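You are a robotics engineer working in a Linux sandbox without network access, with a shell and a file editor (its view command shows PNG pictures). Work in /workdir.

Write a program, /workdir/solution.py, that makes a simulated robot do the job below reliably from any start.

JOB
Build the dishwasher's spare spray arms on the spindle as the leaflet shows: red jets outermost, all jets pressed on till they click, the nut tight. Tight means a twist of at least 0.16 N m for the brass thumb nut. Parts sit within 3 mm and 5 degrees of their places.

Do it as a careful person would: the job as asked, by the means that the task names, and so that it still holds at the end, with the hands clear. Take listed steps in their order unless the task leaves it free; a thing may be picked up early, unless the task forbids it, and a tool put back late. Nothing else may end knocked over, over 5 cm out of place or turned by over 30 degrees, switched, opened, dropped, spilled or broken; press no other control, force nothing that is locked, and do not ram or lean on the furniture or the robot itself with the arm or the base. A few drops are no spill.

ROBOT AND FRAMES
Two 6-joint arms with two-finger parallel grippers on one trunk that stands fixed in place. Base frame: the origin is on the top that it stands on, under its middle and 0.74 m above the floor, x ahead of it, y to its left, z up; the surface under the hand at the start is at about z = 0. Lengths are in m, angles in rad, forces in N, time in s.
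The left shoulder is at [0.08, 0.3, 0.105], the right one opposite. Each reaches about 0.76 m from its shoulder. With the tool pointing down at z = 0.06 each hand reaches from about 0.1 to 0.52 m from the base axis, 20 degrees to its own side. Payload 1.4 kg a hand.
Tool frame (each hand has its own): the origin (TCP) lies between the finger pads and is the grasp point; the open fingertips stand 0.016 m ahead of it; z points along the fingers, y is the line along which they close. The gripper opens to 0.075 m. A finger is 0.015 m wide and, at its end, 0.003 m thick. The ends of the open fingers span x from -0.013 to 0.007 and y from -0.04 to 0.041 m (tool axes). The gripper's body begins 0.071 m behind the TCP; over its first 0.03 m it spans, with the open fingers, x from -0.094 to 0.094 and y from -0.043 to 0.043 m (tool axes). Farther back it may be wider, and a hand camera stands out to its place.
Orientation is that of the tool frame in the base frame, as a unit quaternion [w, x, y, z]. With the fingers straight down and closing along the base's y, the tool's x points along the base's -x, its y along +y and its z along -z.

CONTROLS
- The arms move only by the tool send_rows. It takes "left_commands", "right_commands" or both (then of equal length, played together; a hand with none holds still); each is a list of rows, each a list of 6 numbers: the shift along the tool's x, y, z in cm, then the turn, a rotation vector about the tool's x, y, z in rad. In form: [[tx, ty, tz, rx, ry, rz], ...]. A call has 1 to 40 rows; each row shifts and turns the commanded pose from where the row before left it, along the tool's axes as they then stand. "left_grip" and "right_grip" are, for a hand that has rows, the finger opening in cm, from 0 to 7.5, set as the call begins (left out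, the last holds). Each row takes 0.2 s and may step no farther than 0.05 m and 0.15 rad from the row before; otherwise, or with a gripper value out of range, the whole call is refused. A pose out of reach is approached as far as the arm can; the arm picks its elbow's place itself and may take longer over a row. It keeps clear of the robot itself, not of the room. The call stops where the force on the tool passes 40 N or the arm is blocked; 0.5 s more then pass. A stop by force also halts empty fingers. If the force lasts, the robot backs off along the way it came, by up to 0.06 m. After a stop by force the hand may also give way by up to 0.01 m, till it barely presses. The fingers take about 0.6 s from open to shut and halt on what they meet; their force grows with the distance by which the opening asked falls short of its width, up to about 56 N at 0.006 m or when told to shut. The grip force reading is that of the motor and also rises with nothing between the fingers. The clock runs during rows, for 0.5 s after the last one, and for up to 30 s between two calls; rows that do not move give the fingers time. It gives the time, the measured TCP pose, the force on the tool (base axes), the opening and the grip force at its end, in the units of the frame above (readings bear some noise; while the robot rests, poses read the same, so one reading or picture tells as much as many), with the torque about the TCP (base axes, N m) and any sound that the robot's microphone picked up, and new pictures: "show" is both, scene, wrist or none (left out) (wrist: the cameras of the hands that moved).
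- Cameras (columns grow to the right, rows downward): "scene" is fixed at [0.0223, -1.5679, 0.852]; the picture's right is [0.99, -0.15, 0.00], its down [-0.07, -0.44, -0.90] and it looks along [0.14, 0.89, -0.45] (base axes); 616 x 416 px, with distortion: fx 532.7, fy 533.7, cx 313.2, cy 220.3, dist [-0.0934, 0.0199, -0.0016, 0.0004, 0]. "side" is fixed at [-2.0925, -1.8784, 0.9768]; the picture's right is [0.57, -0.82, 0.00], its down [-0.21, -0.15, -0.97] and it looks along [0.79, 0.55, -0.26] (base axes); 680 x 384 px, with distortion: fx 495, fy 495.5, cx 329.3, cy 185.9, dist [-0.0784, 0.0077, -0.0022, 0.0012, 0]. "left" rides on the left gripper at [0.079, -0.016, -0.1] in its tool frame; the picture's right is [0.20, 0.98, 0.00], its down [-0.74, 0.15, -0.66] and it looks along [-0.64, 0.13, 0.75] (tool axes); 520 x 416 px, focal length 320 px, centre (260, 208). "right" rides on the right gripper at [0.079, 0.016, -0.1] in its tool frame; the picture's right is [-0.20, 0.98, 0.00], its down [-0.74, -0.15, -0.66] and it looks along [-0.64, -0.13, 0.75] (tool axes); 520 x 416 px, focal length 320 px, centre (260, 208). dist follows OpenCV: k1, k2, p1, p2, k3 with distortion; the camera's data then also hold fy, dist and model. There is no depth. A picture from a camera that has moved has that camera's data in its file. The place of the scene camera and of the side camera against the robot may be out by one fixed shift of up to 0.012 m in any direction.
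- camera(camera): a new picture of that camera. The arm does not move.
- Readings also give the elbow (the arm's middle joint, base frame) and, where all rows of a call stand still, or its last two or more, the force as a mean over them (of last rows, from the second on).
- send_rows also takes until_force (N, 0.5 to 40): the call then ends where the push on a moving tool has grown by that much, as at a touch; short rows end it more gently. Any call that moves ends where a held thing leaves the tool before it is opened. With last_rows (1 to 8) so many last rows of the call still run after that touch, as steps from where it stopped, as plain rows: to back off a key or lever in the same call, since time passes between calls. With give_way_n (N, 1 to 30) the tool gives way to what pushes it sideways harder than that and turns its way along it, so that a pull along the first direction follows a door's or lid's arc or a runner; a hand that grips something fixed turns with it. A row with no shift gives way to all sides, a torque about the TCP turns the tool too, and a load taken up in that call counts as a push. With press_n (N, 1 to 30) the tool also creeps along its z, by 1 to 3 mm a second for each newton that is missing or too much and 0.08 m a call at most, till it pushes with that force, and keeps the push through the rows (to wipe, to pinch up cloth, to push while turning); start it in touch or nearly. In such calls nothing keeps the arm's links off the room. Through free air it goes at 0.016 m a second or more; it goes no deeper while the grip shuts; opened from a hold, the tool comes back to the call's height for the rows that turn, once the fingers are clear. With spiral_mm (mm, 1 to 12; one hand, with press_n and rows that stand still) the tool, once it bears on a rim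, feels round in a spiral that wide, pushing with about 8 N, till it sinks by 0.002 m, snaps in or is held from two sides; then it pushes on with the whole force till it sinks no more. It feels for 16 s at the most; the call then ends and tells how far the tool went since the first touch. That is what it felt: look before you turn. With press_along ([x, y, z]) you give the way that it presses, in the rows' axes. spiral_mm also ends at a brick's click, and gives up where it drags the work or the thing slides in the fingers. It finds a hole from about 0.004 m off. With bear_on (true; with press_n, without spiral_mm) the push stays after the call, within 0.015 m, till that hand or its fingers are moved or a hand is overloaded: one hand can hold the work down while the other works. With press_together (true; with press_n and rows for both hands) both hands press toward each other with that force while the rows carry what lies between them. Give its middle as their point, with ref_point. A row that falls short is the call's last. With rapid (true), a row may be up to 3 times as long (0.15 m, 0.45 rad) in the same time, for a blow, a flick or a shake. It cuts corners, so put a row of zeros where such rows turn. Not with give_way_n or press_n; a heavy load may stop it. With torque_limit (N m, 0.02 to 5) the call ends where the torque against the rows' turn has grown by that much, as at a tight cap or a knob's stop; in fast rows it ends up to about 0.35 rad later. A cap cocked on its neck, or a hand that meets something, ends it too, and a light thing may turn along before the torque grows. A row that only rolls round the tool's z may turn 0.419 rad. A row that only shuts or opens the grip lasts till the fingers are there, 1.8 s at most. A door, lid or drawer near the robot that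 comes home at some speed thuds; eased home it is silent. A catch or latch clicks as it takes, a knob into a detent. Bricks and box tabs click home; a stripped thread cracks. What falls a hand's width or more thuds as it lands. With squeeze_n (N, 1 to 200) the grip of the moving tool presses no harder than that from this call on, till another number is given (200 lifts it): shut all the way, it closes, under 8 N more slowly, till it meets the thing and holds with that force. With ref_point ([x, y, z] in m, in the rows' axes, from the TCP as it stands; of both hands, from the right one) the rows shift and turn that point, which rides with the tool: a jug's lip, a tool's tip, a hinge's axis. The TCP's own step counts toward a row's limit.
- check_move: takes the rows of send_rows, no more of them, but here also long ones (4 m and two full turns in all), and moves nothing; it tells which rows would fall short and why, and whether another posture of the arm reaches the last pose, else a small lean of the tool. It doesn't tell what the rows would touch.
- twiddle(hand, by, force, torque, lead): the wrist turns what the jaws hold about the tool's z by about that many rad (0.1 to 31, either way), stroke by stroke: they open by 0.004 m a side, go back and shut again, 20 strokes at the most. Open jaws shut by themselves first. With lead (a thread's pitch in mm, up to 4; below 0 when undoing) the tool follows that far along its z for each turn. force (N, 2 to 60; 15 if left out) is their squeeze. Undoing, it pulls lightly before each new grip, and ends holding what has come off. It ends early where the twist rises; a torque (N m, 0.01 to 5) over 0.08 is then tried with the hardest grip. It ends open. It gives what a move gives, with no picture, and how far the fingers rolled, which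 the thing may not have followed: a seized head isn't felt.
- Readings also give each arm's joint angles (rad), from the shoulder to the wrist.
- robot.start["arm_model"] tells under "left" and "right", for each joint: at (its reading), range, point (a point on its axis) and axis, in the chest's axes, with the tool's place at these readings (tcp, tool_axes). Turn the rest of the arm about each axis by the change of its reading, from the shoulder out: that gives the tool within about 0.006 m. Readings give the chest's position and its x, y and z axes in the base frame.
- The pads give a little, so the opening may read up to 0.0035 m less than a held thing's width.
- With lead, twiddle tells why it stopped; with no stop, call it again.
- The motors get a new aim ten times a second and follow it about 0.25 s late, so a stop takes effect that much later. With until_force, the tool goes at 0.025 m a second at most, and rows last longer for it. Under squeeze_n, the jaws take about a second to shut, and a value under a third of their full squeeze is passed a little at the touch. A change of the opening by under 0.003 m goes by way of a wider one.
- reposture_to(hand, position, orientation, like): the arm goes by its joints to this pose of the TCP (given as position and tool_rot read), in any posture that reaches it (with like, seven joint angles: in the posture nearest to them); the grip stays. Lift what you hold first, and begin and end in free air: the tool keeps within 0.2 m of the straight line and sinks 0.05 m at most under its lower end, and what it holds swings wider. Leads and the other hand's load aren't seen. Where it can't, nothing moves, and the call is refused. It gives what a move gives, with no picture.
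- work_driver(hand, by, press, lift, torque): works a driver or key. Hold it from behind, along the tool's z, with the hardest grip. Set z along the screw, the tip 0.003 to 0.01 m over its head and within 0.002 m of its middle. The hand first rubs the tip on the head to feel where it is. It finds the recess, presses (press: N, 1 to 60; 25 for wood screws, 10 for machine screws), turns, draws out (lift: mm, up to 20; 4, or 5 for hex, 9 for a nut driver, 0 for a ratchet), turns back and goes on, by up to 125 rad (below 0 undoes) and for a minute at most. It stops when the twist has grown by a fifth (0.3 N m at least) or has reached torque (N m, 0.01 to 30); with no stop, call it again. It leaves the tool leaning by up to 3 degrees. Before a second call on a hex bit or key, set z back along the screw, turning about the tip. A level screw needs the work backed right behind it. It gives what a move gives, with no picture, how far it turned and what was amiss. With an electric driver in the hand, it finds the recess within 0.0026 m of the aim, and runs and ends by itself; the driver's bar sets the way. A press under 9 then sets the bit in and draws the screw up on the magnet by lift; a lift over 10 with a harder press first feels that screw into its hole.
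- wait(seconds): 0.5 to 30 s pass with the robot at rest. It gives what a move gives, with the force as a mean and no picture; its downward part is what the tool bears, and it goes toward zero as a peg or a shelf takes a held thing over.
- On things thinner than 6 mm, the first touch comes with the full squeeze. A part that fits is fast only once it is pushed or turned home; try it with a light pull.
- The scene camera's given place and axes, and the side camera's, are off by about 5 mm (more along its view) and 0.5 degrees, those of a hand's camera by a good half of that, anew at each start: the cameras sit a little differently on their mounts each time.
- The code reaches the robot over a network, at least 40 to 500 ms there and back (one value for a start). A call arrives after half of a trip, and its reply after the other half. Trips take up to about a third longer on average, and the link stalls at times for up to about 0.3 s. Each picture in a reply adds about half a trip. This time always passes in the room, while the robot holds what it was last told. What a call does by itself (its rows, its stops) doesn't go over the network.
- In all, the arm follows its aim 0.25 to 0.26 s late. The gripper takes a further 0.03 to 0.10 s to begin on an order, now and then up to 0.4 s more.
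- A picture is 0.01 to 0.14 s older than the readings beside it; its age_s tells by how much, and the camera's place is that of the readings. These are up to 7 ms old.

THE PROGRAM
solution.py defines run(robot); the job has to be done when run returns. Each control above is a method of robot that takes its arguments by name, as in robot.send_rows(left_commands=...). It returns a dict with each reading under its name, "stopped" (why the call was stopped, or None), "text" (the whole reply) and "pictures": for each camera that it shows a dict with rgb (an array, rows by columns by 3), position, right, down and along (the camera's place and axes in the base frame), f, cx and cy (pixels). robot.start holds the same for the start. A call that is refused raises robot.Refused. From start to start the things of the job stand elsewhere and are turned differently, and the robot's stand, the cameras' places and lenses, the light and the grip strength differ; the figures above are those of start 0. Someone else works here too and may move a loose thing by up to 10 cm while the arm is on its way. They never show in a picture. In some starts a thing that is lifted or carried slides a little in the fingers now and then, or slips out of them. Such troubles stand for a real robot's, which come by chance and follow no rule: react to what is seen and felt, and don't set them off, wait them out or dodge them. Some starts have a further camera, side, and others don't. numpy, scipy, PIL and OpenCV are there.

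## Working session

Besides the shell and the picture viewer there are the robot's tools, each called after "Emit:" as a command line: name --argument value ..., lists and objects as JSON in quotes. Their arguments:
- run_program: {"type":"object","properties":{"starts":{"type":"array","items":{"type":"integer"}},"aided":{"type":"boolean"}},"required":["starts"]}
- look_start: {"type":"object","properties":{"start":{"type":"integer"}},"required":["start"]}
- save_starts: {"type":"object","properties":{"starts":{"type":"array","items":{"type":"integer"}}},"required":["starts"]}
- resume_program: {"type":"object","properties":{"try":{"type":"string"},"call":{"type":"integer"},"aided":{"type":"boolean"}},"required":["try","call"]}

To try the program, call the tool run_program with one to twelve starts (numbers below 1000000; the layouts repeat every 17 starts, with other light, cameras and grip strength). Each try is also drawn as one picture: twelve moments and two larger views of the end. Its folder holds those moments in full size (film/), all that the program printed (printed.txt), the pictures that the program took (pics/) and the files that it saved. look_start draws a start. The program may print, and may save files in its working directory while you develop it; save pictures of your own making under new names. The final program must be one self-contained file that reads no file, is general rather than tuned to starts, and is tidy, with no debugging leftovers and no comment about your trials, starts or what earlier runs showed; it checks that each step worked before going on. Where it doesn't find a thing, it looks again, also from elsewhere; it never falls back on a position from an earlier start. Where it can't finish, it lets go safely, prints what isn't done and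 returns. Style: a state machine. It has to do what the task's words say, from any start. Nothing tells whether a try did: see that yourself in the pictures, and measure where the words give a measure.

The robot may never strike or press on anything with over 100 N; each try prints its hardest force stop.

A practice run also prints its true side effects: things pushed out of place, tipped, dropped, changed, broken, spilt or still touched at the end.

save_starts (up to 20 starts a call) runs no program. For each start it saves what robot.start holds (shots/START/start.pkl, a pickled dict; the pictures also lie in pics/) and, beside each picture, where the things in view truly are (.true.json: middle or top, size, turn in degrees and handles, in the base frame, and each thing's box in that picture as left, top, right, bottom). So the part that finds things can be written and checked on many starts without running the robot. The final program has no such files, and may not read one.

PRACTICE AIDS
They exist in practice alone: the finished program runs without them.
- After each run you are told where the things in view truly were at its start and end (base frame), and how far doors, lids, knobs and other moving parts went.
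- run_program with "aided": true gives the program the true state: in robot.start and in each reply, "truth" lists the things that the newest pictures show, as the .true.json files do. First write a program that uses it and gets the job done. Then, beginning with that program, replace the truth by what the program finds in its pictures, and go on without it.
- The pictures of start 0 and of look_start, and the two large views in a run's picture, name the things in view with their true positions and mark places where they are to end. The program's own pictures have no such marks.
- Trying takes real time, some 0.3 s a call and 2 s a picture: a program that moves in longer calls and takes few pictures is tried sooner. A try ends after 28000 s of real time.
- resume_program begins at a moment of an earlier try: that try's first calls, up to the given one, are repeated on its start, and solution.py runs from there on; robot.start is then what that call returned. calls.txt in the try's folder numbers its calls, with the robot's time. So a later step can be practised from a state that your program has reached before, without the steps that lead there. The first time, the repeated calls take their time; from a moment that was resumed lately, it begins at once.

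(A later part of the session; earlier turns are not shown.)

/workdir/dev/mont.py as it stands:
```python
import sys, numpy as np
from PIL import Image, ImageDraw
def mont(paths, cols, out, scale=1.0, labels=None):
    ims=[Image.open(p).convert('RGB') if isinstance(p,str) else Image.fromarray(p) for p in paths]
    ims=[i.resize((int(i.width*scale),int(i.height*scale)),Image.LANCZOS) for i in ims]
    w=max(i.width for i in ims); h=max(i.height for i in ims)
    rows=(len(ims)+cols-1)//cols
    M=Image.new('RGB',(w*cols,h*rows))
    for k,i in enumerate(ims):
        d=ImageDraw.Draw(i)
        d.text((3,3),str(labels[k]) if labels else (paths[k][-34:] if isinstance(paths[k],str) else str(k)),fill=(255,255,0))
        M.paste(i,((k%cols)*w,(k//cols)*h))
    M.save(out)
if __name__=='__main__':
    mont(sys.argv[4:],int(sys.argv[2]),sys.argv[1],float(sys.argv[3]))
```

```bash
cd /workdir; ls; ls src dev; wc -l src/*; cat src/a_base.py src/b_hand.py
```

```text
dev
pics
runs
shots
solution.py
src
start0
dev:
cal.pkl
cal1.py
cal2.py
cal3.py
data.py
ev_round.py
ev_round2.py
glob_fit.py
lib0.py
lib1.py
lib2.py
mont.py
obs.pkl
obs.py
rec.py
ref.pkl
refcal.py
survey.pkl
survey_design.py
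survey_opt.py
tips.pkl
views.py

src:
a_base.py
b_hand.py
c_parts.py
d_vision.py
  120 src/a_base.py
  238 src/b_hand.py
   42 src/c_parts.py
  176 src/d_vision.py
  576 total
"""Builds the dishwasher's spray arm set on its spindle.

The hands first survey the bench with their cameras. That gives a map of the parts and,
from the same pictures, the errors of the arms' readings. A state machine (class Job) then
takes the parts in the leaflet's order: it plans a grasp, looks again, picks, fits, and
checks the fit. Lengths are in m and angles in rad, in the base frame unless noted.
"""
from dataclasses import dataclass, field
from itertools import product

import cv2
import numpy as np
from scipy.spatial.transform import Rotation

cv2.setNumThreads(1)


# ---------------------------------------------------------------------------- geometry

UP = np.array([0.0, 0.0, 1.0])


def wrap(angle, period=2 * np.pi):
    return (angle + period / 2) % period - period / 2


def unit(vectors):
    return vectors / np.maximum(np.linalg.norm(vectors, axis=-1, keepdims=True), 1e-12)


def level(angle):
    """Horizontal unit vectors at these angles from the base's x."""
    angle = np.asarray(angle, float)
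    return np.stack([np.cos(angle), np.sin(angle), np.zeros_like(angle)], -1)


def rotation(vector):
    return Rotation.from_rotvec(vector).as_matrix()


def rotation_vector(matrix):
    return Rotation.from_matrix(matrix).as_rotvec()


def tool_axes(heading, tilt):
    """Fingers down and tilted toward `heading`, closing along a level line across it."""
    heading, tilt = np.broadcast_arrays(heading, tilt)
    across = level(heading + np.pi / 2)
    along = np.sin(tilt)[..., None] * level(heading) - np.cos(tilt)[..., None] * UP
    return np.stack([np.cross(across, along), across, along], -1)


def heading_of(axes):
    return np.arctan2(-axes[..., 0, 1], axes[..., 1, 1])


def polyline(corners, spacing):
    """Points along straight lines through the corners, without the first corner."""
    corners = np.asarray(corners, float)
    pieces = []
    for a, b in zip(corners[:-1], corners[1:]):
        count = max(1, int(np.ceil(np.linalg.norm((b - a) / spacing))))
        pieces.append(np.linspace(a, b, count + 1)[1:])
    return np.concatenate(pieces)


class Chain:
    """Kinematics of one arm as its readings give them, for many postures at once."""

    def __init__(self, model, chest):
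        self.used = [i for i, (low, high) in enumerate(model["range"]) if high > low]
        self.home = np.array(model["at"])[self.used]
        self.low, self.high = np.array(model["range"])[self.used].T
        self.points = np.array(model["point"])[self.used] + chest
        self.axes = unit(np.array(model["axis"], float)[self.used])
        self.crosses = np.cross(np.eye(3), self.axes[:, None])
        self.tcp = np.array(model["tcp"]) + chest
        self.tool = Rotation.from_matrix(np.array(model["tool_axes"]).T).as_matrix()
        self.shoulder = self.points[0]

    def forward(self, joints, jacobian=False):
        turn, shift = np.eye(3), np.zeros(3)
        axes, points = [], []
        for i, (point, cross) in enumerate(zip(self.points, self.crosses)):
            angle = (joints[..., i] - self.home[i])[..., None, None]
            pivot = turn @ point + shift
            turn = turn @ (np.eye(3) + np.sin(angle) * cross + (1 - np.cos(angle)) * (cross @ cross))
            shift = pivot - turn @ point
            axes.append(turn @ self.axes[i])
            points.append(turn @ point + shift)
        position = turn @ self.tcp + shift
        if not jacobian:
            return position, turn @ self.tool
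        axes, points = np.stack(axes, -2), np.stack(points, -2)
        columns = np.concatenate([np.cross(axes, position[..., None, :] - points), axes], -1)
        return position, turn @ self.tool, columns.swapaxes(-1, -2)

    def inverse(self, position, axes, seed=None):
        """Joint angles for these poses, and whether each pose was reached."""
        if seed is None:
            away = position - self.shoulder
            azimuth = np.arctan2(away[..., 1], away[..., 0])
            seed = np.broadcast_to(self.home, azimuth.shape + (6,)).copy()
            seed[..., 0] += np.sign(self.axes[0, 2]) * azimuth
            seed[..., 5] += np.sign(self.axes[5, 2]) * wrap(heading_of(axes) - azimuth)
        joints = np.broadcast_to(seed, position.shape[:-1] + (6,)).copy()
        weight = np.array([1, 1, 1, 0.3, 0.3, 0.3])
        for _ in range(25):
            now, now_axes, columns = self.forward(joints, True)
            twist = 0.5 * np.cross(now_axes, axes, axis=-2).sum(-1)
            miss = np.concatenate([position - now, twist], -1) * weight
            size = np.linalg.norm(miss, axis=-1)
            if size.max() < 1e-5:
                break
            columns = columns * weight[:, None]
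            rows = columns.swapaxes(-1, -2)
            step = (rows @ np.linalg.solve(columns @ rows + 1e-5 * np.eye(6), miss[..., None]))[..., 0]
            joints += step * 0.4 / np.maximum(np.abs(step).max(-1, keepdims=True), 0.4)
            joints = np.clip(joints, self.low - 0.2, self.high + 0.2)
        return joints, size < 3e-4


# ---------------------------------------------------------------------------- the hands

FRICTION = np.array([9, 24, 18, 14, 10, 10]) * 1e-3    # how far a joint trails its command
SHAKE = FRICTION * [1, 1, -1, 1, 1, 1]                 # frees all joints, hardly moves the TCP
PLAY = np.array([3.1, 0.5, 0.2, 0.4, 1.2, 1.6]) * 1e-3  # of the gears, to each side
FLEX = np.array([0, 26, 5, 48, 130, 0]) * 1e-3         # bending for each metre of the hand's lever
HAND_MIDDLE = np.array([-0.044, 0.0, -0.1])
OPEN = 0.075

# What a hand's calibration holds, with the spread expected of it: offsets of the joint
# readings, shift and turn of the camera on its mount, shift and turn of the arm's base.
ERROR_SPREAD = np.r_[np.radians([0.3, 0.8, 0.8, 3, 1.3, 2.5]), [0.004] * 3, np.radians([0.35] * 3),
                     [0.02, 0.005, 0.008], np.radians([0.5, 1, 0.3])]


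# A finger's outline in the tool frame: x, z and thickness. It flares out toward -x.
FINGER = np.array([(7, -55, 24), (7, -15, 7), (5, 16, 3), (-4, 16, 3), (-33, -15, 7),
                   (-50, -33, 15), (-100, -50, 22), (-100, -62, 24)]) * 1e-3
FINGERTIPS = np.array([[0.004, -0.0399, 0.0165], [0.004, 0.0399, 0.0165]])    # as pictured, when open


def gripper_pieces(opening):
    """Corners of the two fingers and of the palm, in the tool frame."""
    x, z, thickness = FINGER.T
    fingers = [np.vstack([np.c_[x, side * (opening / 2 + 0 * x), z], np.c_[x, side * (opening / 2 + thickness), z]])
               for side in (-1, 1)]
    return fingers + [np.array(list(product((-0.1, 0.0), (-0.06, 0.06), (-0.062, -0.08))))]


class Halted(Exception):
    """A move did not run to its end."""


@dataclass(eq=False)
class Shot:
    """A wrist picture, with the state of the arm that took it."""
    hand: "Hand"
    rgb: np.ndarray
    joints: np.ndarray
    opening: float
    focal: float
    centre: np.ndarray
    place: np.ndarray = None
    axes: np.ndarray = None
    tones: np.ndarray = None
    clear: np.ndarray = None

    def locate(self):
        """Works out where the camera was, by the hand's present calibration."""
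        self.place, self.axes = self.hand.camera(self.joints)
        return self

    def prepare(self):
        """Makes the log picture, in which contrast is the same in light and shade, and masks the gripper."""
        self.locate()
        self.tones = np.log(cv2.GaussianBlur(self.rgb.astype(np.float32), (0, 0), 0.6) + 10)
        self.clear = np.ones(self.rgb.shape[:2], np.float32)
        position, axes = self.hand.pose(self.joints)
        for piece in gripper_pieces(self.opening):
            self.hide(piece @ axes.T + position)
        return self

    def forget(self):
        self.tones = self.clear = None

    def hide(self, points):
        """Masks the convex thing that has these corners."""
        points = points[(points - self.place) @ self.axes[:, 2] > 0.02]
        if len(points) > 2:
            cv2.fillConvexPoly(self.clear, cv2.convexHull(self.project(points).round().astype(np.int32)), 0)

    def project(self, points):
        local = (points - self.place) @ self.axes
        return local[..., :2] / np.maximum(local[..., 2:], 1e-3) * self.focal + self.centre

    def ray(self, pixels):
        flat = (pixels - self.centre) / self.focal
        return np.concatenate([flat, np.ones_like(flat[..., :1])], -1) @ self.axes.T

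    def at_height(self, pixels, z):
        ray = self.ray(pixels)
        return self.place + ray * (z - self.place[2]) / np.minimum(ray[..., 2:], -1e-3)

    def scale(self, point):
        """Pixels to the metre at this point."""
        return self.focal / np.maximum((point - self.place) @ self.axes[:, 2], 1e-3)

    def steepness(self, point):
        """Sine of the angle at which the camera looks down on this point."""
        return unit(self.place - point)[..., 2]

    def sees(self, pixels):
        return sample(self.clear, pixels) > 0.99


def sample(picture, pixels):
    """The picture's values at these pixels; zero outside it."""
    grid = np.float32(pixels).reshape(-1, pixels.shape[-2] if pixels.ndim > 1 else 1, 2)
    values = cv2.remap(picture, np.clip(grid, -9, 9999), None, cv2.INTER_LINEAR)
    return values.reshape(pixels.shape[:-1] + picture.shape[2:])


class Hand:
    """One arm with its gripper and camera. Poses here are true ones, not read ones."""

    def __init__(self, robot, side):
        start = robot.start
        self.robot, self.side = robot, side
        self.chain = Chain(start["arm_model"][side], np.array(start["chest position"]))
        self.error = np.zeros(len(ERROR_SPREAD))
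        self.sag = np.zeros(6)
        self.heard = []
        self.read(start)
        self.resync()
        picture = start["pictures"][side]
        position, axes = self.command
        self.mount = axes.T @ (picture["position"] - position), axes.T @ self.picture_axes(picture)

    @staticmethod
    def picture_axes(picture):
        columns = np.array([picture["right"], picture["down"], picture["along"]]).T
        return Rotation.from_matrix(columns).as_matrix()

    def read(self, reply):
        key = self.side + "_"
        w, x, y, z = reply[key + "tool_rot"]
        self.reading = np.array(reply[key + "position"]), Rotation.from_quat([x, y, z, w]).as_matrix()
        seed = np.array(reply[key + "joint angles"])[self.chain.used]
        self.joints = self.chain.inverse(*self.reading, seed)[0]
        self.opening = reply[key + "width"]
        self.twist = reply[key + "wrist_torque"][2]
        self.reply = reply
        if reply.get("heard"):
            self.heard.append(str(reply["heard"]))

    def resync(self):
        """After a stop the robot takes the measured pose for the commanded one."""
        self.command = self.reading
        self.ordered = self.aim = self.joints

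    def anchor(self):
        """Rows are relative; this one absolute move makes the commanded pose exactly known."""
        position, axes = self.command
        x, y, z, w = Rotation.from_matrix(axes).as_quat().tolist()
        self.read(self.robot.reposture_to(hand=self.side, position=position.tolist(), orientation=[w, x, y, z]))

    def pose(self, joints, error=None):
        error = self.error if error is None else error
        position, axes = self.chain.forward(joints + error[:6])
        turn, base = rotation(error[15:18]), self.chain.shoulder
        return (position - base) @ turn.T + base + error[12:15], turn @ axes

    def camera(self, joints, error=None):
        error = self.error if error is None else error
        position, axes = self.pose(joints, error)
        place, turn = self.camera_in_tool(error)
        return position + axes @ place, axes @ turn

    def camera_in_tool(self, error=None):
        error = self.error if error is None else error
        return self.mount[0] + error[6:9], self.mount[1] @ rotation(error[9:12])

    def bending(self, joints):
        """How far the hand's weight turns the links away from their readings."""
        _, axes, columns = self.chain.forward(joints, True)
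        lever = columns[..., 2, :] + np.cross(columns[..., 3:, :], (axes @ HAND_MIDDLE)[..., None], axis=-2)[..., 2, :]
        return -FLEX * lever

    def links(self, joints):
        """Where the links stand: bent, and behind the motors by the gears' play."""
        return joints + self.bending(joints) - PLAY * np.tanh((self.ordered - joints) / 0.005)

    def now(self):
        return self.pose(self.links(self.joints))

    def planned(self, joints):
        return self.pose(joints + self.bending(joints))

    def solve(self, position, axes, seed=None):
        """Joint readings for true poses, and how far each is from a joint's limit."""
        turn, base = rotation(self.error[15:18]), self.chain.shoulder
        joints, reached = self.chain.inverse((position - self.error[12:15] - base) @ turn + base,
                                             turn.T @ axes, seed)
        joints = joints - self.error[:6]
        joints = joints - self.bending(joints)
        room = np.minimum(joints - self.chain.low, self.chain.high - joints).min(-1)
        return joints, np.where(reached, room, -1.0)

    def rows(self, orders):
        """Rows for send_rows that lead through these joint angles, and the angles of each."""
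        path = np.vstack([self.ordered, np.clip(orders, self.chain.low + 0.004, self.chain.high - 0.004)])
        positions, axes = self.chain.forward(path)
        turns = rotation_vector(axes[:-1].swapaxes(1, 2) @ axes[1:])
        counts = np.maximum(np.linalg.norm(np.diff(positions, axis=0), axis=1) / 0.042,
                            np.linalg.norm(turns, axis=1) / 0.135)
        path = np.concatenate([np.linspace(a, b, int(n) + 2)[1:] for a, b, n in zip(path, path[1:], counts)])
        positions, axes = self.chain.forward(path)
        before = np.concatenate([[self.command[1]], axes[:-1]])
        shifts = np.einsum("ni,nij->nj", np.diff(np.vstack([self.command[0], positions]), axis=0), before)
        return np.hstack([100 * shifts, rotation_vector(before.swapaxes(1, 2) @ axes)]), path

    def send(self, orders, opening=None, **options):
        rows, path = self.rows(orders)
        if opening is not None:
            options[self.side + "_grip"] = float(100 * np.clip(opening, 0, OPEN))
        show = options.pop("show", "none")
        for first in range(0, len(rows), 40):
            last = min(first + 40, len(rows))
            options[self.side + "_commands"] = rows[first:last].tolist()
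            reply = self.robot.send_rows(show=show if last == len(rows) else "none", **options)
            self.read(reply)
            self.ordered = path[last - 1]
            self.command = self.chain.forward(self.ordered)
            if reply["stopped"] or "commanded pose is now" in reply["text"] or any("reach" in k for k in reply):
                self.resync()
                raise Halted(reply["stopped"] or "a pose was out of reach")

    def follow(self, path, rest=0, **options):
        """Goes through joint waypoints, with the command ahead by each joint's friction."""
        steps = np.diff(np.vstack([self.aim, path]), axis=0)
        orders = path + self.sag + 0.8 * FRICTION * np.tanh(steps / 0.004)
        self.aim = path[-1]
        self.send(np.vstack([orders] + [orders[-1]] * rest), **options)

    def stay(self, rows, **options):
        self.send(np.tile(self.ordered, (rows, 1)), **options)

    def shot(self):
        """The picture that came with the last reply, or else a new one."""
        pictures = self.reply.get("pictures") or {}
        picture = (pictures if self.side in pictures else self.robot.camera(camera=self.side)["pictures"])[self.side]
        self.reply = {}
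        axes = self.picture_axes(picture) @ self.mount[1].T
        joints = self.chain.inverse(picture["position"] - axes @ self.mount[0], axes, self.joints)[0]
        centre = np.array([picture["cx"], picture["cy"]]) - 0.5
        return Shot(self, np.asarray(picture["rgb"]), self.links(joints), self.opening, picture["f"], centre).locate()
```

```bash
cd /workdir; cat src/c_parts.py src/d_vision.py; cat dev/data.py; cat /tmp/tail.py; cat dev/rec.py
```

```text
# ---------------------------------------------------------------------------- the kit

@dataclass(frozen=True)
class Kind:
    """A kind of part: a round body with a hole, and for the two arms a bar with nipples."""
    name: str
    radius: float
    height: float
    hole: float
    count: int = 1
    seat: float = 0.0            # height of its foot once it is built in
    half_length: float = 0.0
    half_width: float = 0.0
    nipples: tuple = ()

    @property
    def is_arm(self):
        return self.half_length > 0

    @property
    def is_jet(self):
        return self.count > 1


MAT = 0.003
NIPPLE = 0.008                   # how far a nipple stands up from its bar
SPINDLE = Kind("spindle", 0.045, 0.006, 0.0175)
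SPINDLE_SECTIONS = ((0.045, 0.003, 0.009), (0.0175, 0.009, 0.029), (0.0067, 0.029, 0.099), (0.004, 0.099, 0.111))
SPINDLE_TIP = 0.111
RING = Kind("slide ring", 0.017, 0.009, 0.0073, seat=0.029)
WIDE = Kind("wide wash arm", 0.022, 0.026, 0.0073, seat=0.038, half_length=0.152, half_width=0.012,
            nipples=(-0.131, -0.093, -0.055, 0.055, 0.093, 0.131))
BLUE = Kind("blue wash jet", 0.009, 0.015, 0.002, count=4)
RED = Kind("red drive jet", 0.009, 0.015, 0.002, count=2)
BUSH = Kind("spacer bush", 0.013, 0.016, 0.0085, seat=0.064)
THIN = Kind("thin rinse arm", 0.016, 0.020, 0.0073, seat=0.080, half_length=0.132, half_width=0.0075,
            nipples=(-0.112, -0.061, 0.061, 0.112))
YELLOW = Kind("yellow rinse jet", 0.007, 0.015, 0.0016, count=4)
NUT = Kind("brass thumb nut", 0.016, 0.015, 0.0042, seat=0.100)
PARTS = (RING, WIDE, BLUE, RED, BUSH, THIN, YELLOW, NUT)


# ---------------------------------------------------------------------------- finding things in a picture

def colour_masks(rgb):
    red, green, blue = np.moveaxis(rgb.astype(np.float32) + 4, -1, 0)
    return {BLUE: (blue > 1.25 * green) & (blue > 1.7 * red),
            RED: (red > 1.6 * green) & (red > 1.5 * blue),
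            YELLOW: (green > 1.6 * blue) & (red > 0.95 * green) & (red < 1.6 * green)}


def is_mat(rgb):
    red, green, blue = np.moveaxis(rgb.astype(np.float32) + 4, -1, 0)
    return (green > 1.12 * red) & (green * green > 1.25 * red * blue) & (green > 0.95 * blue)


def circle(centre, radius, axis=UP, count=32):
    """Points on a circle, and its tangents there."""
    first = unit(np.cross(axis, [0.0, 1.0, 0.0] if abs(axis[1]) < 0.9 else [1.0, 0.0, 0.0]))
    angles = np.linspace(0, 2 * np.pi, count, endpoint=False)[:, None]
    outward = np.cos(angles) * first + np.sin(angles) * np.cross(axis, first)
    return centre + radius * outward, np.cross(axis, outward)


def find_dot(shot, point, radius, reach):
    """The darkest dot of this radius within `reach` of a point: its pixel and its contrast."""
    pixel, scale = shot.project(point), shot.scale(point)
    blur = max(0.7, 0.62 * radius * scale * np.sqrt(shot.steepness(point)))
    half = int(reach * scale + 5 * blur + 3)
    if not shot.sees(pixel):
        return pixel, 0.0
    patch = cv2.getRectSubPix(shot.tones.max(2), (2 * half + 1,) * 2, tuple(pixel.tolist()))
    contrast = cv2.GaussianBlur(patch, (0, 0), 1.8 * blur) - cv2.GaussianBlur(patch, (0, 0), blur)
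    rows, columns = np.mgrid[-half:half + 1, -half:half + 1]
    peaks = (contrast == cv2.dilate(contrast, None)) & (np.hypot(rows, columns) <= reach * scale + 1)
    if not peaks.any():
        return pixel, 0.0
    row, column = np.unravel_index(np.where(peaks, contrast, -9).argmax(), contrast.shape)
    fine = [0.5 * (a - c) / min(a + c - 2 * b, -1e-9)
            for a, b, c in (contrast[row, column - 1:column + 2], contrast[row - 1:row + 2, column])]
    return pixel + [column - half, row - half] + fine, float(contrast[row, column])


def blobs(shot):
    """Patches in a jet's colour and of about its size: kind, middle if it lies on the bench, pixels."""
    height, width = shot.rgb.shape[:2]
    for kind, mask in colour_masks(shot.rgb).items():
        mask = cv2.morphologyEx(mask.astype(np.uint8), cv2.MORPH_CLOSE, np.ones((3, 3)))
        for outline in cv2.findContours(mask, cv2.RETR_EXTERNAL, cv2.CHAIN_APPROX_NONE)[0]:
            if len(outline) < 20:
                continue
            hull = cv2.convexHull(outline)
            moments, pixels = cv2.moments(hull), outline[:, 0].astype(float)
            if moments["m00"] < 40 or pixels.min() < 1 or (pixels.max(0) > [width - 2, height - 2]).any():
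                continue
            middle = shot.at_height(np.array([moments["m10"], moments["m01"]]) / moments["m00"], 0.009)
            rims = [circle(middle + dz * UP, r * kind.radius, count=16)[0]
                    for r, dz in ((1, -0.007), (1, 0.005), (0.5, 0.008))]
            expected = cv2.contourArea(cv2.convexHull(np.float32(shot.project(np.vstack(rims)))))
            if shot.steepness(middle) > 0.4 and 0.6 < moments["m00"] / expected < 1.4 \
                    and cv2.contourArea(outline) > 0.75 * moments["m00"]:
                yield kind, middle, pixels


def find_jets(shot):
    """Upright jets, by their colour and the dark orifice on top."""
    for kind, middle, _ in blobs(shot):
        pixel, contrast = find_dot(shot, middle + 0.008 * UP, kind.hole, 0.004)
        if contrast > 0.04:
            yield kind, pixel, contrast


def outline(shot, foot, sections, hole=0.0, axis=UP):
    """The visible edges of a stack of cylinders (radius, from, to): points and tangents."""
    across = unit(np.cross(axis, shot.place - foot))
    edges = [circle(foot + sections[-1][2] * axis, hole, axis, 24)] if hole else []
    for radius, low, high in sections:
        count = int(np.clip(radius * 2400, 16, 64))
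        edges += [circle(foot + level_ * axis, radius, axis, count) for level_ in (low, high)]
        for side, level_ in product((-1, 1), np.arange(low + 0.002, high - 0.001, 0.003)):
            edges.append(([foot + level_ * axis + side * radius * across], [axis]))
    points, tangents = (np.concatenate(part) for part in zip(*edges))
    toward = points[:, None] - foot + unit(shot.place - points)[:, None] * np.geomspace(0.001, 0.13, 24)[:, None]
    along = toward @ axis
    out = np.linalg.norm(toward - along[..., None] * axis, axis=-1)
    hidden = np.any([(out < radius - 2e-4) & (along > low) & (along < high) for radius, low, high in sections], (0, 2))
    return points[~hidden], tangents[~hidden]


def trace(shot, points, tangents, anchor, reach, depth=0.06):
    """Shifts model edges onto the picture's edges, by up to `reach` across the line of sight and
    a share `depth` along it. Gives the anchor's new place and the share of the edges found."""
    pixels = shot.project(points)
    visible = shot.sees(pixels)
    if visible.mean() < 0.4:
        return anchor, 0.0
    points, tangents, pixels = points[visible], tangents[visible], pixels[visible]
    normals = unit(shot.project(points + 1e-4 * tangents) - pixels)[:, ::-1] * [1, -1]
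    scale = shot.scale(anchor)
    moves = np.array([shot.axes[:, 0] / scale, shot.axes[:, 1] / scale, (anchor - shot.place) * depth / 3])
    gains = np.stack([((shot.project(points + move) - pixels) * normals).sum(1) for move in moves], 1)
    span = int(np.ceil(reach * scale))
    width = int(1.5 * span + 3 * np.abs(gains[:, 2]).max()) + 3
    offsets = np.arange(-width, width + 0.1, 0.5)
    lines = pixels[:, None] + offsets[:, None] * normals[:, None]
    slope = np.linalg.norm(sample(shot.tones, lines + normals[:, None]) - sample(shot.tones, lines - normals[:, None]), axis=2)
    slope *= sample(cv2.erode(shot.clear, None, borderValue=0), lines)
    before, after = np.roll(slope, 1, 1), np.roll(slope, -1, 1)
    strength = ((slope >= before) & (slope > after)) * slope ** 2 / (slope ** 2 + 0.09 ** 2)
    places = offsets + 0.25 * (before - after) / np.minimum(before + after - 2 * slope, -1e-6)
    votes = cv2.GaussianBlur(strength, (9, 1), 1.6)
    steps = np.arange(-span, span + 1)
    trials = np.stack(np.meshgrid(steps, steps, np.arange(-3, 4)), -1).reshape(-1, 3)
    index = np.rint(2 * (trials @ gains.T + width)).astype(int)
    shift = trials[votes[np.arange(len(points)), index].sum(1).argmax()].astype(float)
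    for _ in range(4):
        miss = places - (gains @ shift)[:, None]
        weight = strength * np.exp(-0.5 * (miss / 0.9) ** 2)
        miss, weight = (np.take_along_axis(a, weight.argmax(1)[:, None], 1)[:, 0] for a in (miss, weight))
        shift += np.linalg.solve(gains.T * weight @ gains + 0.05 * np.eye(3), gains.T @ (weight * miss))
    return anchor + shift @ moves, float(weight.mean())


def trace_part(shot, kind, top, reach, axis=UP, depth=0.06):
    """Fits a round part near where the middle of its top is thought to be."""
    if kind is SPINDLE:
        edges = outline(shot, top - 0.009 * UP, SPINDLE_SECTIONS[:2])
    else:
        edges = outline(shot, top, [(kind.radius, -kind.height, 0.0)], kind.hole, axis)
    return trace(shot, *edges, top, reach, depth)


def top_colour(shot, kind, top):
    pixels = shot.project(circle(top, (kind.radius + kind.hole) / 2)[0])
    colours = sample(shot.rgb, pixels[shot.sees(pixels)]).astype(float)
    middle = np.median(colours, 0)
    return middle, np.percentile(np.abs(colours - middle).max(1), 75) / (middle.mean() + 20)


def circle_kernels(radius):
    """Kernels that sum, round a circle, how well the edges run along it."""
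    size = int(radius + 3)
    rows, columns = np.mgrid[-size:size + 1, -size:size + 1].astype(np.float32)
    ring = np.exp(-0.5 * ((np.hypot(rows, columns) - radius) / 0.7) ** 2)
    angle = 2 * np.arctan2(rows, columns)
    return ring * np.cos(angle) / ring.sum(), ring * np.sin(angle) / ring.sum()


def round_candidates(shot, kinds, cell=0.0015, half=0.36, z=0.018):
    """Places where a view from above shows a part's two concentric circles."""
    ticks = np.arange(-half, half, cell)
    grid = np.stack(np.broadcast_arrays(shot.place[0] + ticks, shot.place[1] + ticks[:, None], z), -1)
    pixels = shot.project(grid)
    valid = (shot.sees(pixels) & (shot.steepness(grid) > 0.45)).astype(np.uint8)
    left, top, width, height = cv2.boundingRect(valid)
    if min(width, height) < 30:
        return
    grid, pixels, valid = (a[top:top + height, left:left + width] for a in (grid, pixels, valid))
    above = sample(shot.tones, pixels)
    dx, dy = cv2.Sobel(above, -1, 1, 0) / 4, cv2.Sobel(above, -1, 0, 1) / 4
    xx, yy, xy = ((a * b) @ np.ones(3, np.float32) for a, b in ((dx, dx), (dy, dy), (dx, dy)))
    gain = cv2.erode(valid, None) / (xx + yy + np.float32(0.12 ** 2))
    field_ = (xx - yy) * gain, 2 * xy * gain

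    def roundness(radius):
        return sum(cv2.filter2D(f, -1, k) for f, k in zip(field_, circle_kernels(radius / cell)))

    for kind in kinds:
        top_z = kind.height + MAT
        zoom = (shot.place[2] - z) / (shot.place[2] - top_z)
        score = roundness(kind.radius * zoom)
        if kind is not SPINDLE:
            score = 2 * np.sqrt(np.maximum(score, 0) * np.maximum(roundness(kind.hole * zoom), 0)) / 2
        rows, columns = np.nonzero((score == cv2.dilate(score, np.ones((15, 15)))) & (score > 0.3))
        for i in np.argsort(-score[rows, columns])[:3]:
            yield kind, shot.at_height(pixels[rows[i], columns[i]], top_z), score[rows[i], columns[i]]
import sys,glob,pickle,os,importlib.util
os.environ.setdefault('OMP_NUM_THREADS','1')
sys.path.insert(0,'dev')
import numpy as np,cv2
from mont import mont
np.set_printoptions(precision=2,suppress=True,linewidth=220)
def module():
    src=''.join(open(f).read() for f in sorted(glob.glob('src/*.py'))); name=f'/tmp/sol_{os.getpid()}.py'; open(name,'w').write(src)
    spec=importlib.util.spec_from_file_location('sol',name); m=importlib.util.module_from_spec(spec); sys.modules['sol']=m; spec.loader.exec_module(m); return m
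S=module()
KIND={'slide ring':'ring','wide wash arm':'wide','spacer bush':'bush','thin rinse arm':'thin','brass thumb nut':'nut','wash jet':'blue','drive jet':'red','rinse jet':'yellow'}
class Fake:
    class Refused(Exception): pass
    def __init__(s,st): s.start=st
def folder(n): return (glob.glob(f'runs/023_start{n}')+glob.glob(f'runs/024_start{n}'))[0]
def truth(n):
    log=pickle.load(open(folder(n%17)+'/calls.pkl','rb')); T={}
    for _,_,d in log:
        for t in d.get('truth',[]):
            k=[k for k in T if k[0]==t['name'] and np.hypot(k[1]-t['centre'][0],k[2]-t['centre'][1])<.012]
            if k: del T[k[0]]
            T[(t['name'],*t['centre'][:2])]=t
    T=list(T.values()); tag=[t for t in T if t['name']=='push pin']; y=tag[0]['centre'][1]-.385; X={'rack tag':.474,'top rail':.369,'spray face':.269,'shot glass rack':.369}; x=[t['centre'][0]-X[t['name']] for t in T if t['name'] in X][0]
    out=[(KIND[t['name']],np.array(t['centre'][:2]+[t['foot_top_z'][1]]),np.radians(t['yaw']),t['tilt']) for t in T if t['name'] in KIND]
    return out+[('spindle',np.array([.3887+x,-.0602+y,.009]),0,0)]
def load(n):
    f=folder(n); log=pickle.load(open(f+'/calls.pkl','rb')); sh=pickle.load(open(f+'/shots.pkl','rb')); fake=Fake(log[0][2])
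    H={s:S.Hand(fake,s) for s in('right','left')}; P=sorted(p for p in glob.glob(f+'/pics/*.png') if '/000_' not in p); assert len(P)==len(sh)
    shots=[]
    for p,(side,q,w,k,_) in zip(P,sh):
        h=H[side]; pic=log[k][2]['pictures'][side]; ax=h.picture_axes(pic)@h.mount[1].T; qr=h.chain.inverse(pic['position']-ax@h.mount[0],ax,q)[0]; e=(qr-q)/np.radians([0.2,0.05,0.03,0.06,0.12,0.07])
        shots.append(S.Shot(h,cv2.imread(p)[...,::-1].copy(),qr+h.bending(qr)-S.PLAY*np.clip(e,-1,1),w,pic['f'],np.array([259.5,207.5])).locate())
    return H,shots
SURVEY = np.array([
    [0.0, -0.4, 2.0, 1.1, 1.2, -1.3], [0.8, 0.0, 1.7, 1.4, 1.9, -1.6], [0.7, -0.1, 1.8, 1.35, 1.6, 0.0],
    [0.7, -0.6, 2.1, 1.1, 1.9, 1.2], [0.9, 0.4, 1.0, 1.4, 1.9, 0.9], [0.4, 0.4, 1.2, 1.3, 1.4, 1.3],
    [0.4, 0.2, 1.4, 1.4, 1.3, 1.7], [0.7, 0.2, 1.4, 1.3, 1.2, 1.8], [0.6, -0.1, 1.6, 1.4, 1.3, 1.9],
    [0.3, -0.3, 1.9, 1.4, 1.2, 1.5], [-0.2, 0.0, 1.7, 1.3, 1.1, 1.4], [-0.5, 0.4, 1.1, 1.2, 1.2, 1.8],
    [-0.6, 0.2, 1.1, 1.4, 1.2, 1.9], [-0.7, 0.1, 1.4, 1.4, 1.2, 1.8], [-1.1, -0.3, 1.9, 1.4, 1.1, 1.7],
    [-1.0, -0.2, 1.7, 1.4, 1.2, 1.3], [-1.3, -0.4, 2.0, 1.4, 1.3, 1.8], [-1.4, -0.1, 1.8, 1.4, 1.3, 1.0],
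    [-0.9, -0.2, 1.8, 1.4, 1.57, 0.0]])
def run(robot):
    robot=Recorder(robot); H=[Hand(robot,s) for s in ('right','left')]; shots=[]
    try:
        for h in H:
            p,R=h.now(); h.follow(h.solve(p+np.array([[0,0,.02],[0,0,.04],[-.01,0,.06]]),tool_axes(np.zeros(3),np.array([.05,.2,.35])),h.joints)[0]); h.anchor()
        H[1].follow(polyline([H[1].aim,SURVEY[-1]],0.14))
        for h in H:
            for q in SURVEY:
                try: h.follow(polyline([h.aim,q],0.14),rest=2,show='wrist')
                except Halted as e: print('halt',h.side,q,e); continue
                s=h.shot(); shots.append((h.side,s.joints,s.opening,robot.n,h.joints-q))
        print('done',robot.last['clock'],np.abs([s[4] for s in shots]).mean(0).round(3))
    finally: robot.dump(); _pk.dump(shots,open('shots.pkl','wb'))


import pickle as _pk, time as _tm
class Recorder:
    def __init__(s,r): s._r=r; s.start=r.start; s.Refused=r.Refused; s.log=[('start',{},s.strip(r.start))]; s.n=0
    def strip(s,d): return {k:({c:{a:b for a,b in p.items() if a!='rgb'} for c,p in v.items()} if k=='pictures' else v) for k,v in d.items()}
    def __getattr__(s,name):
        def call(**kw):
            d=getattr(s._r,name)(**kw); s.n+=1; s.log.append((name,kw,s.strip(d))); s.last=d; return d
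        return call
    def dump(s): _pk.dump(s.log,open('calls.pkl','wb'))
```

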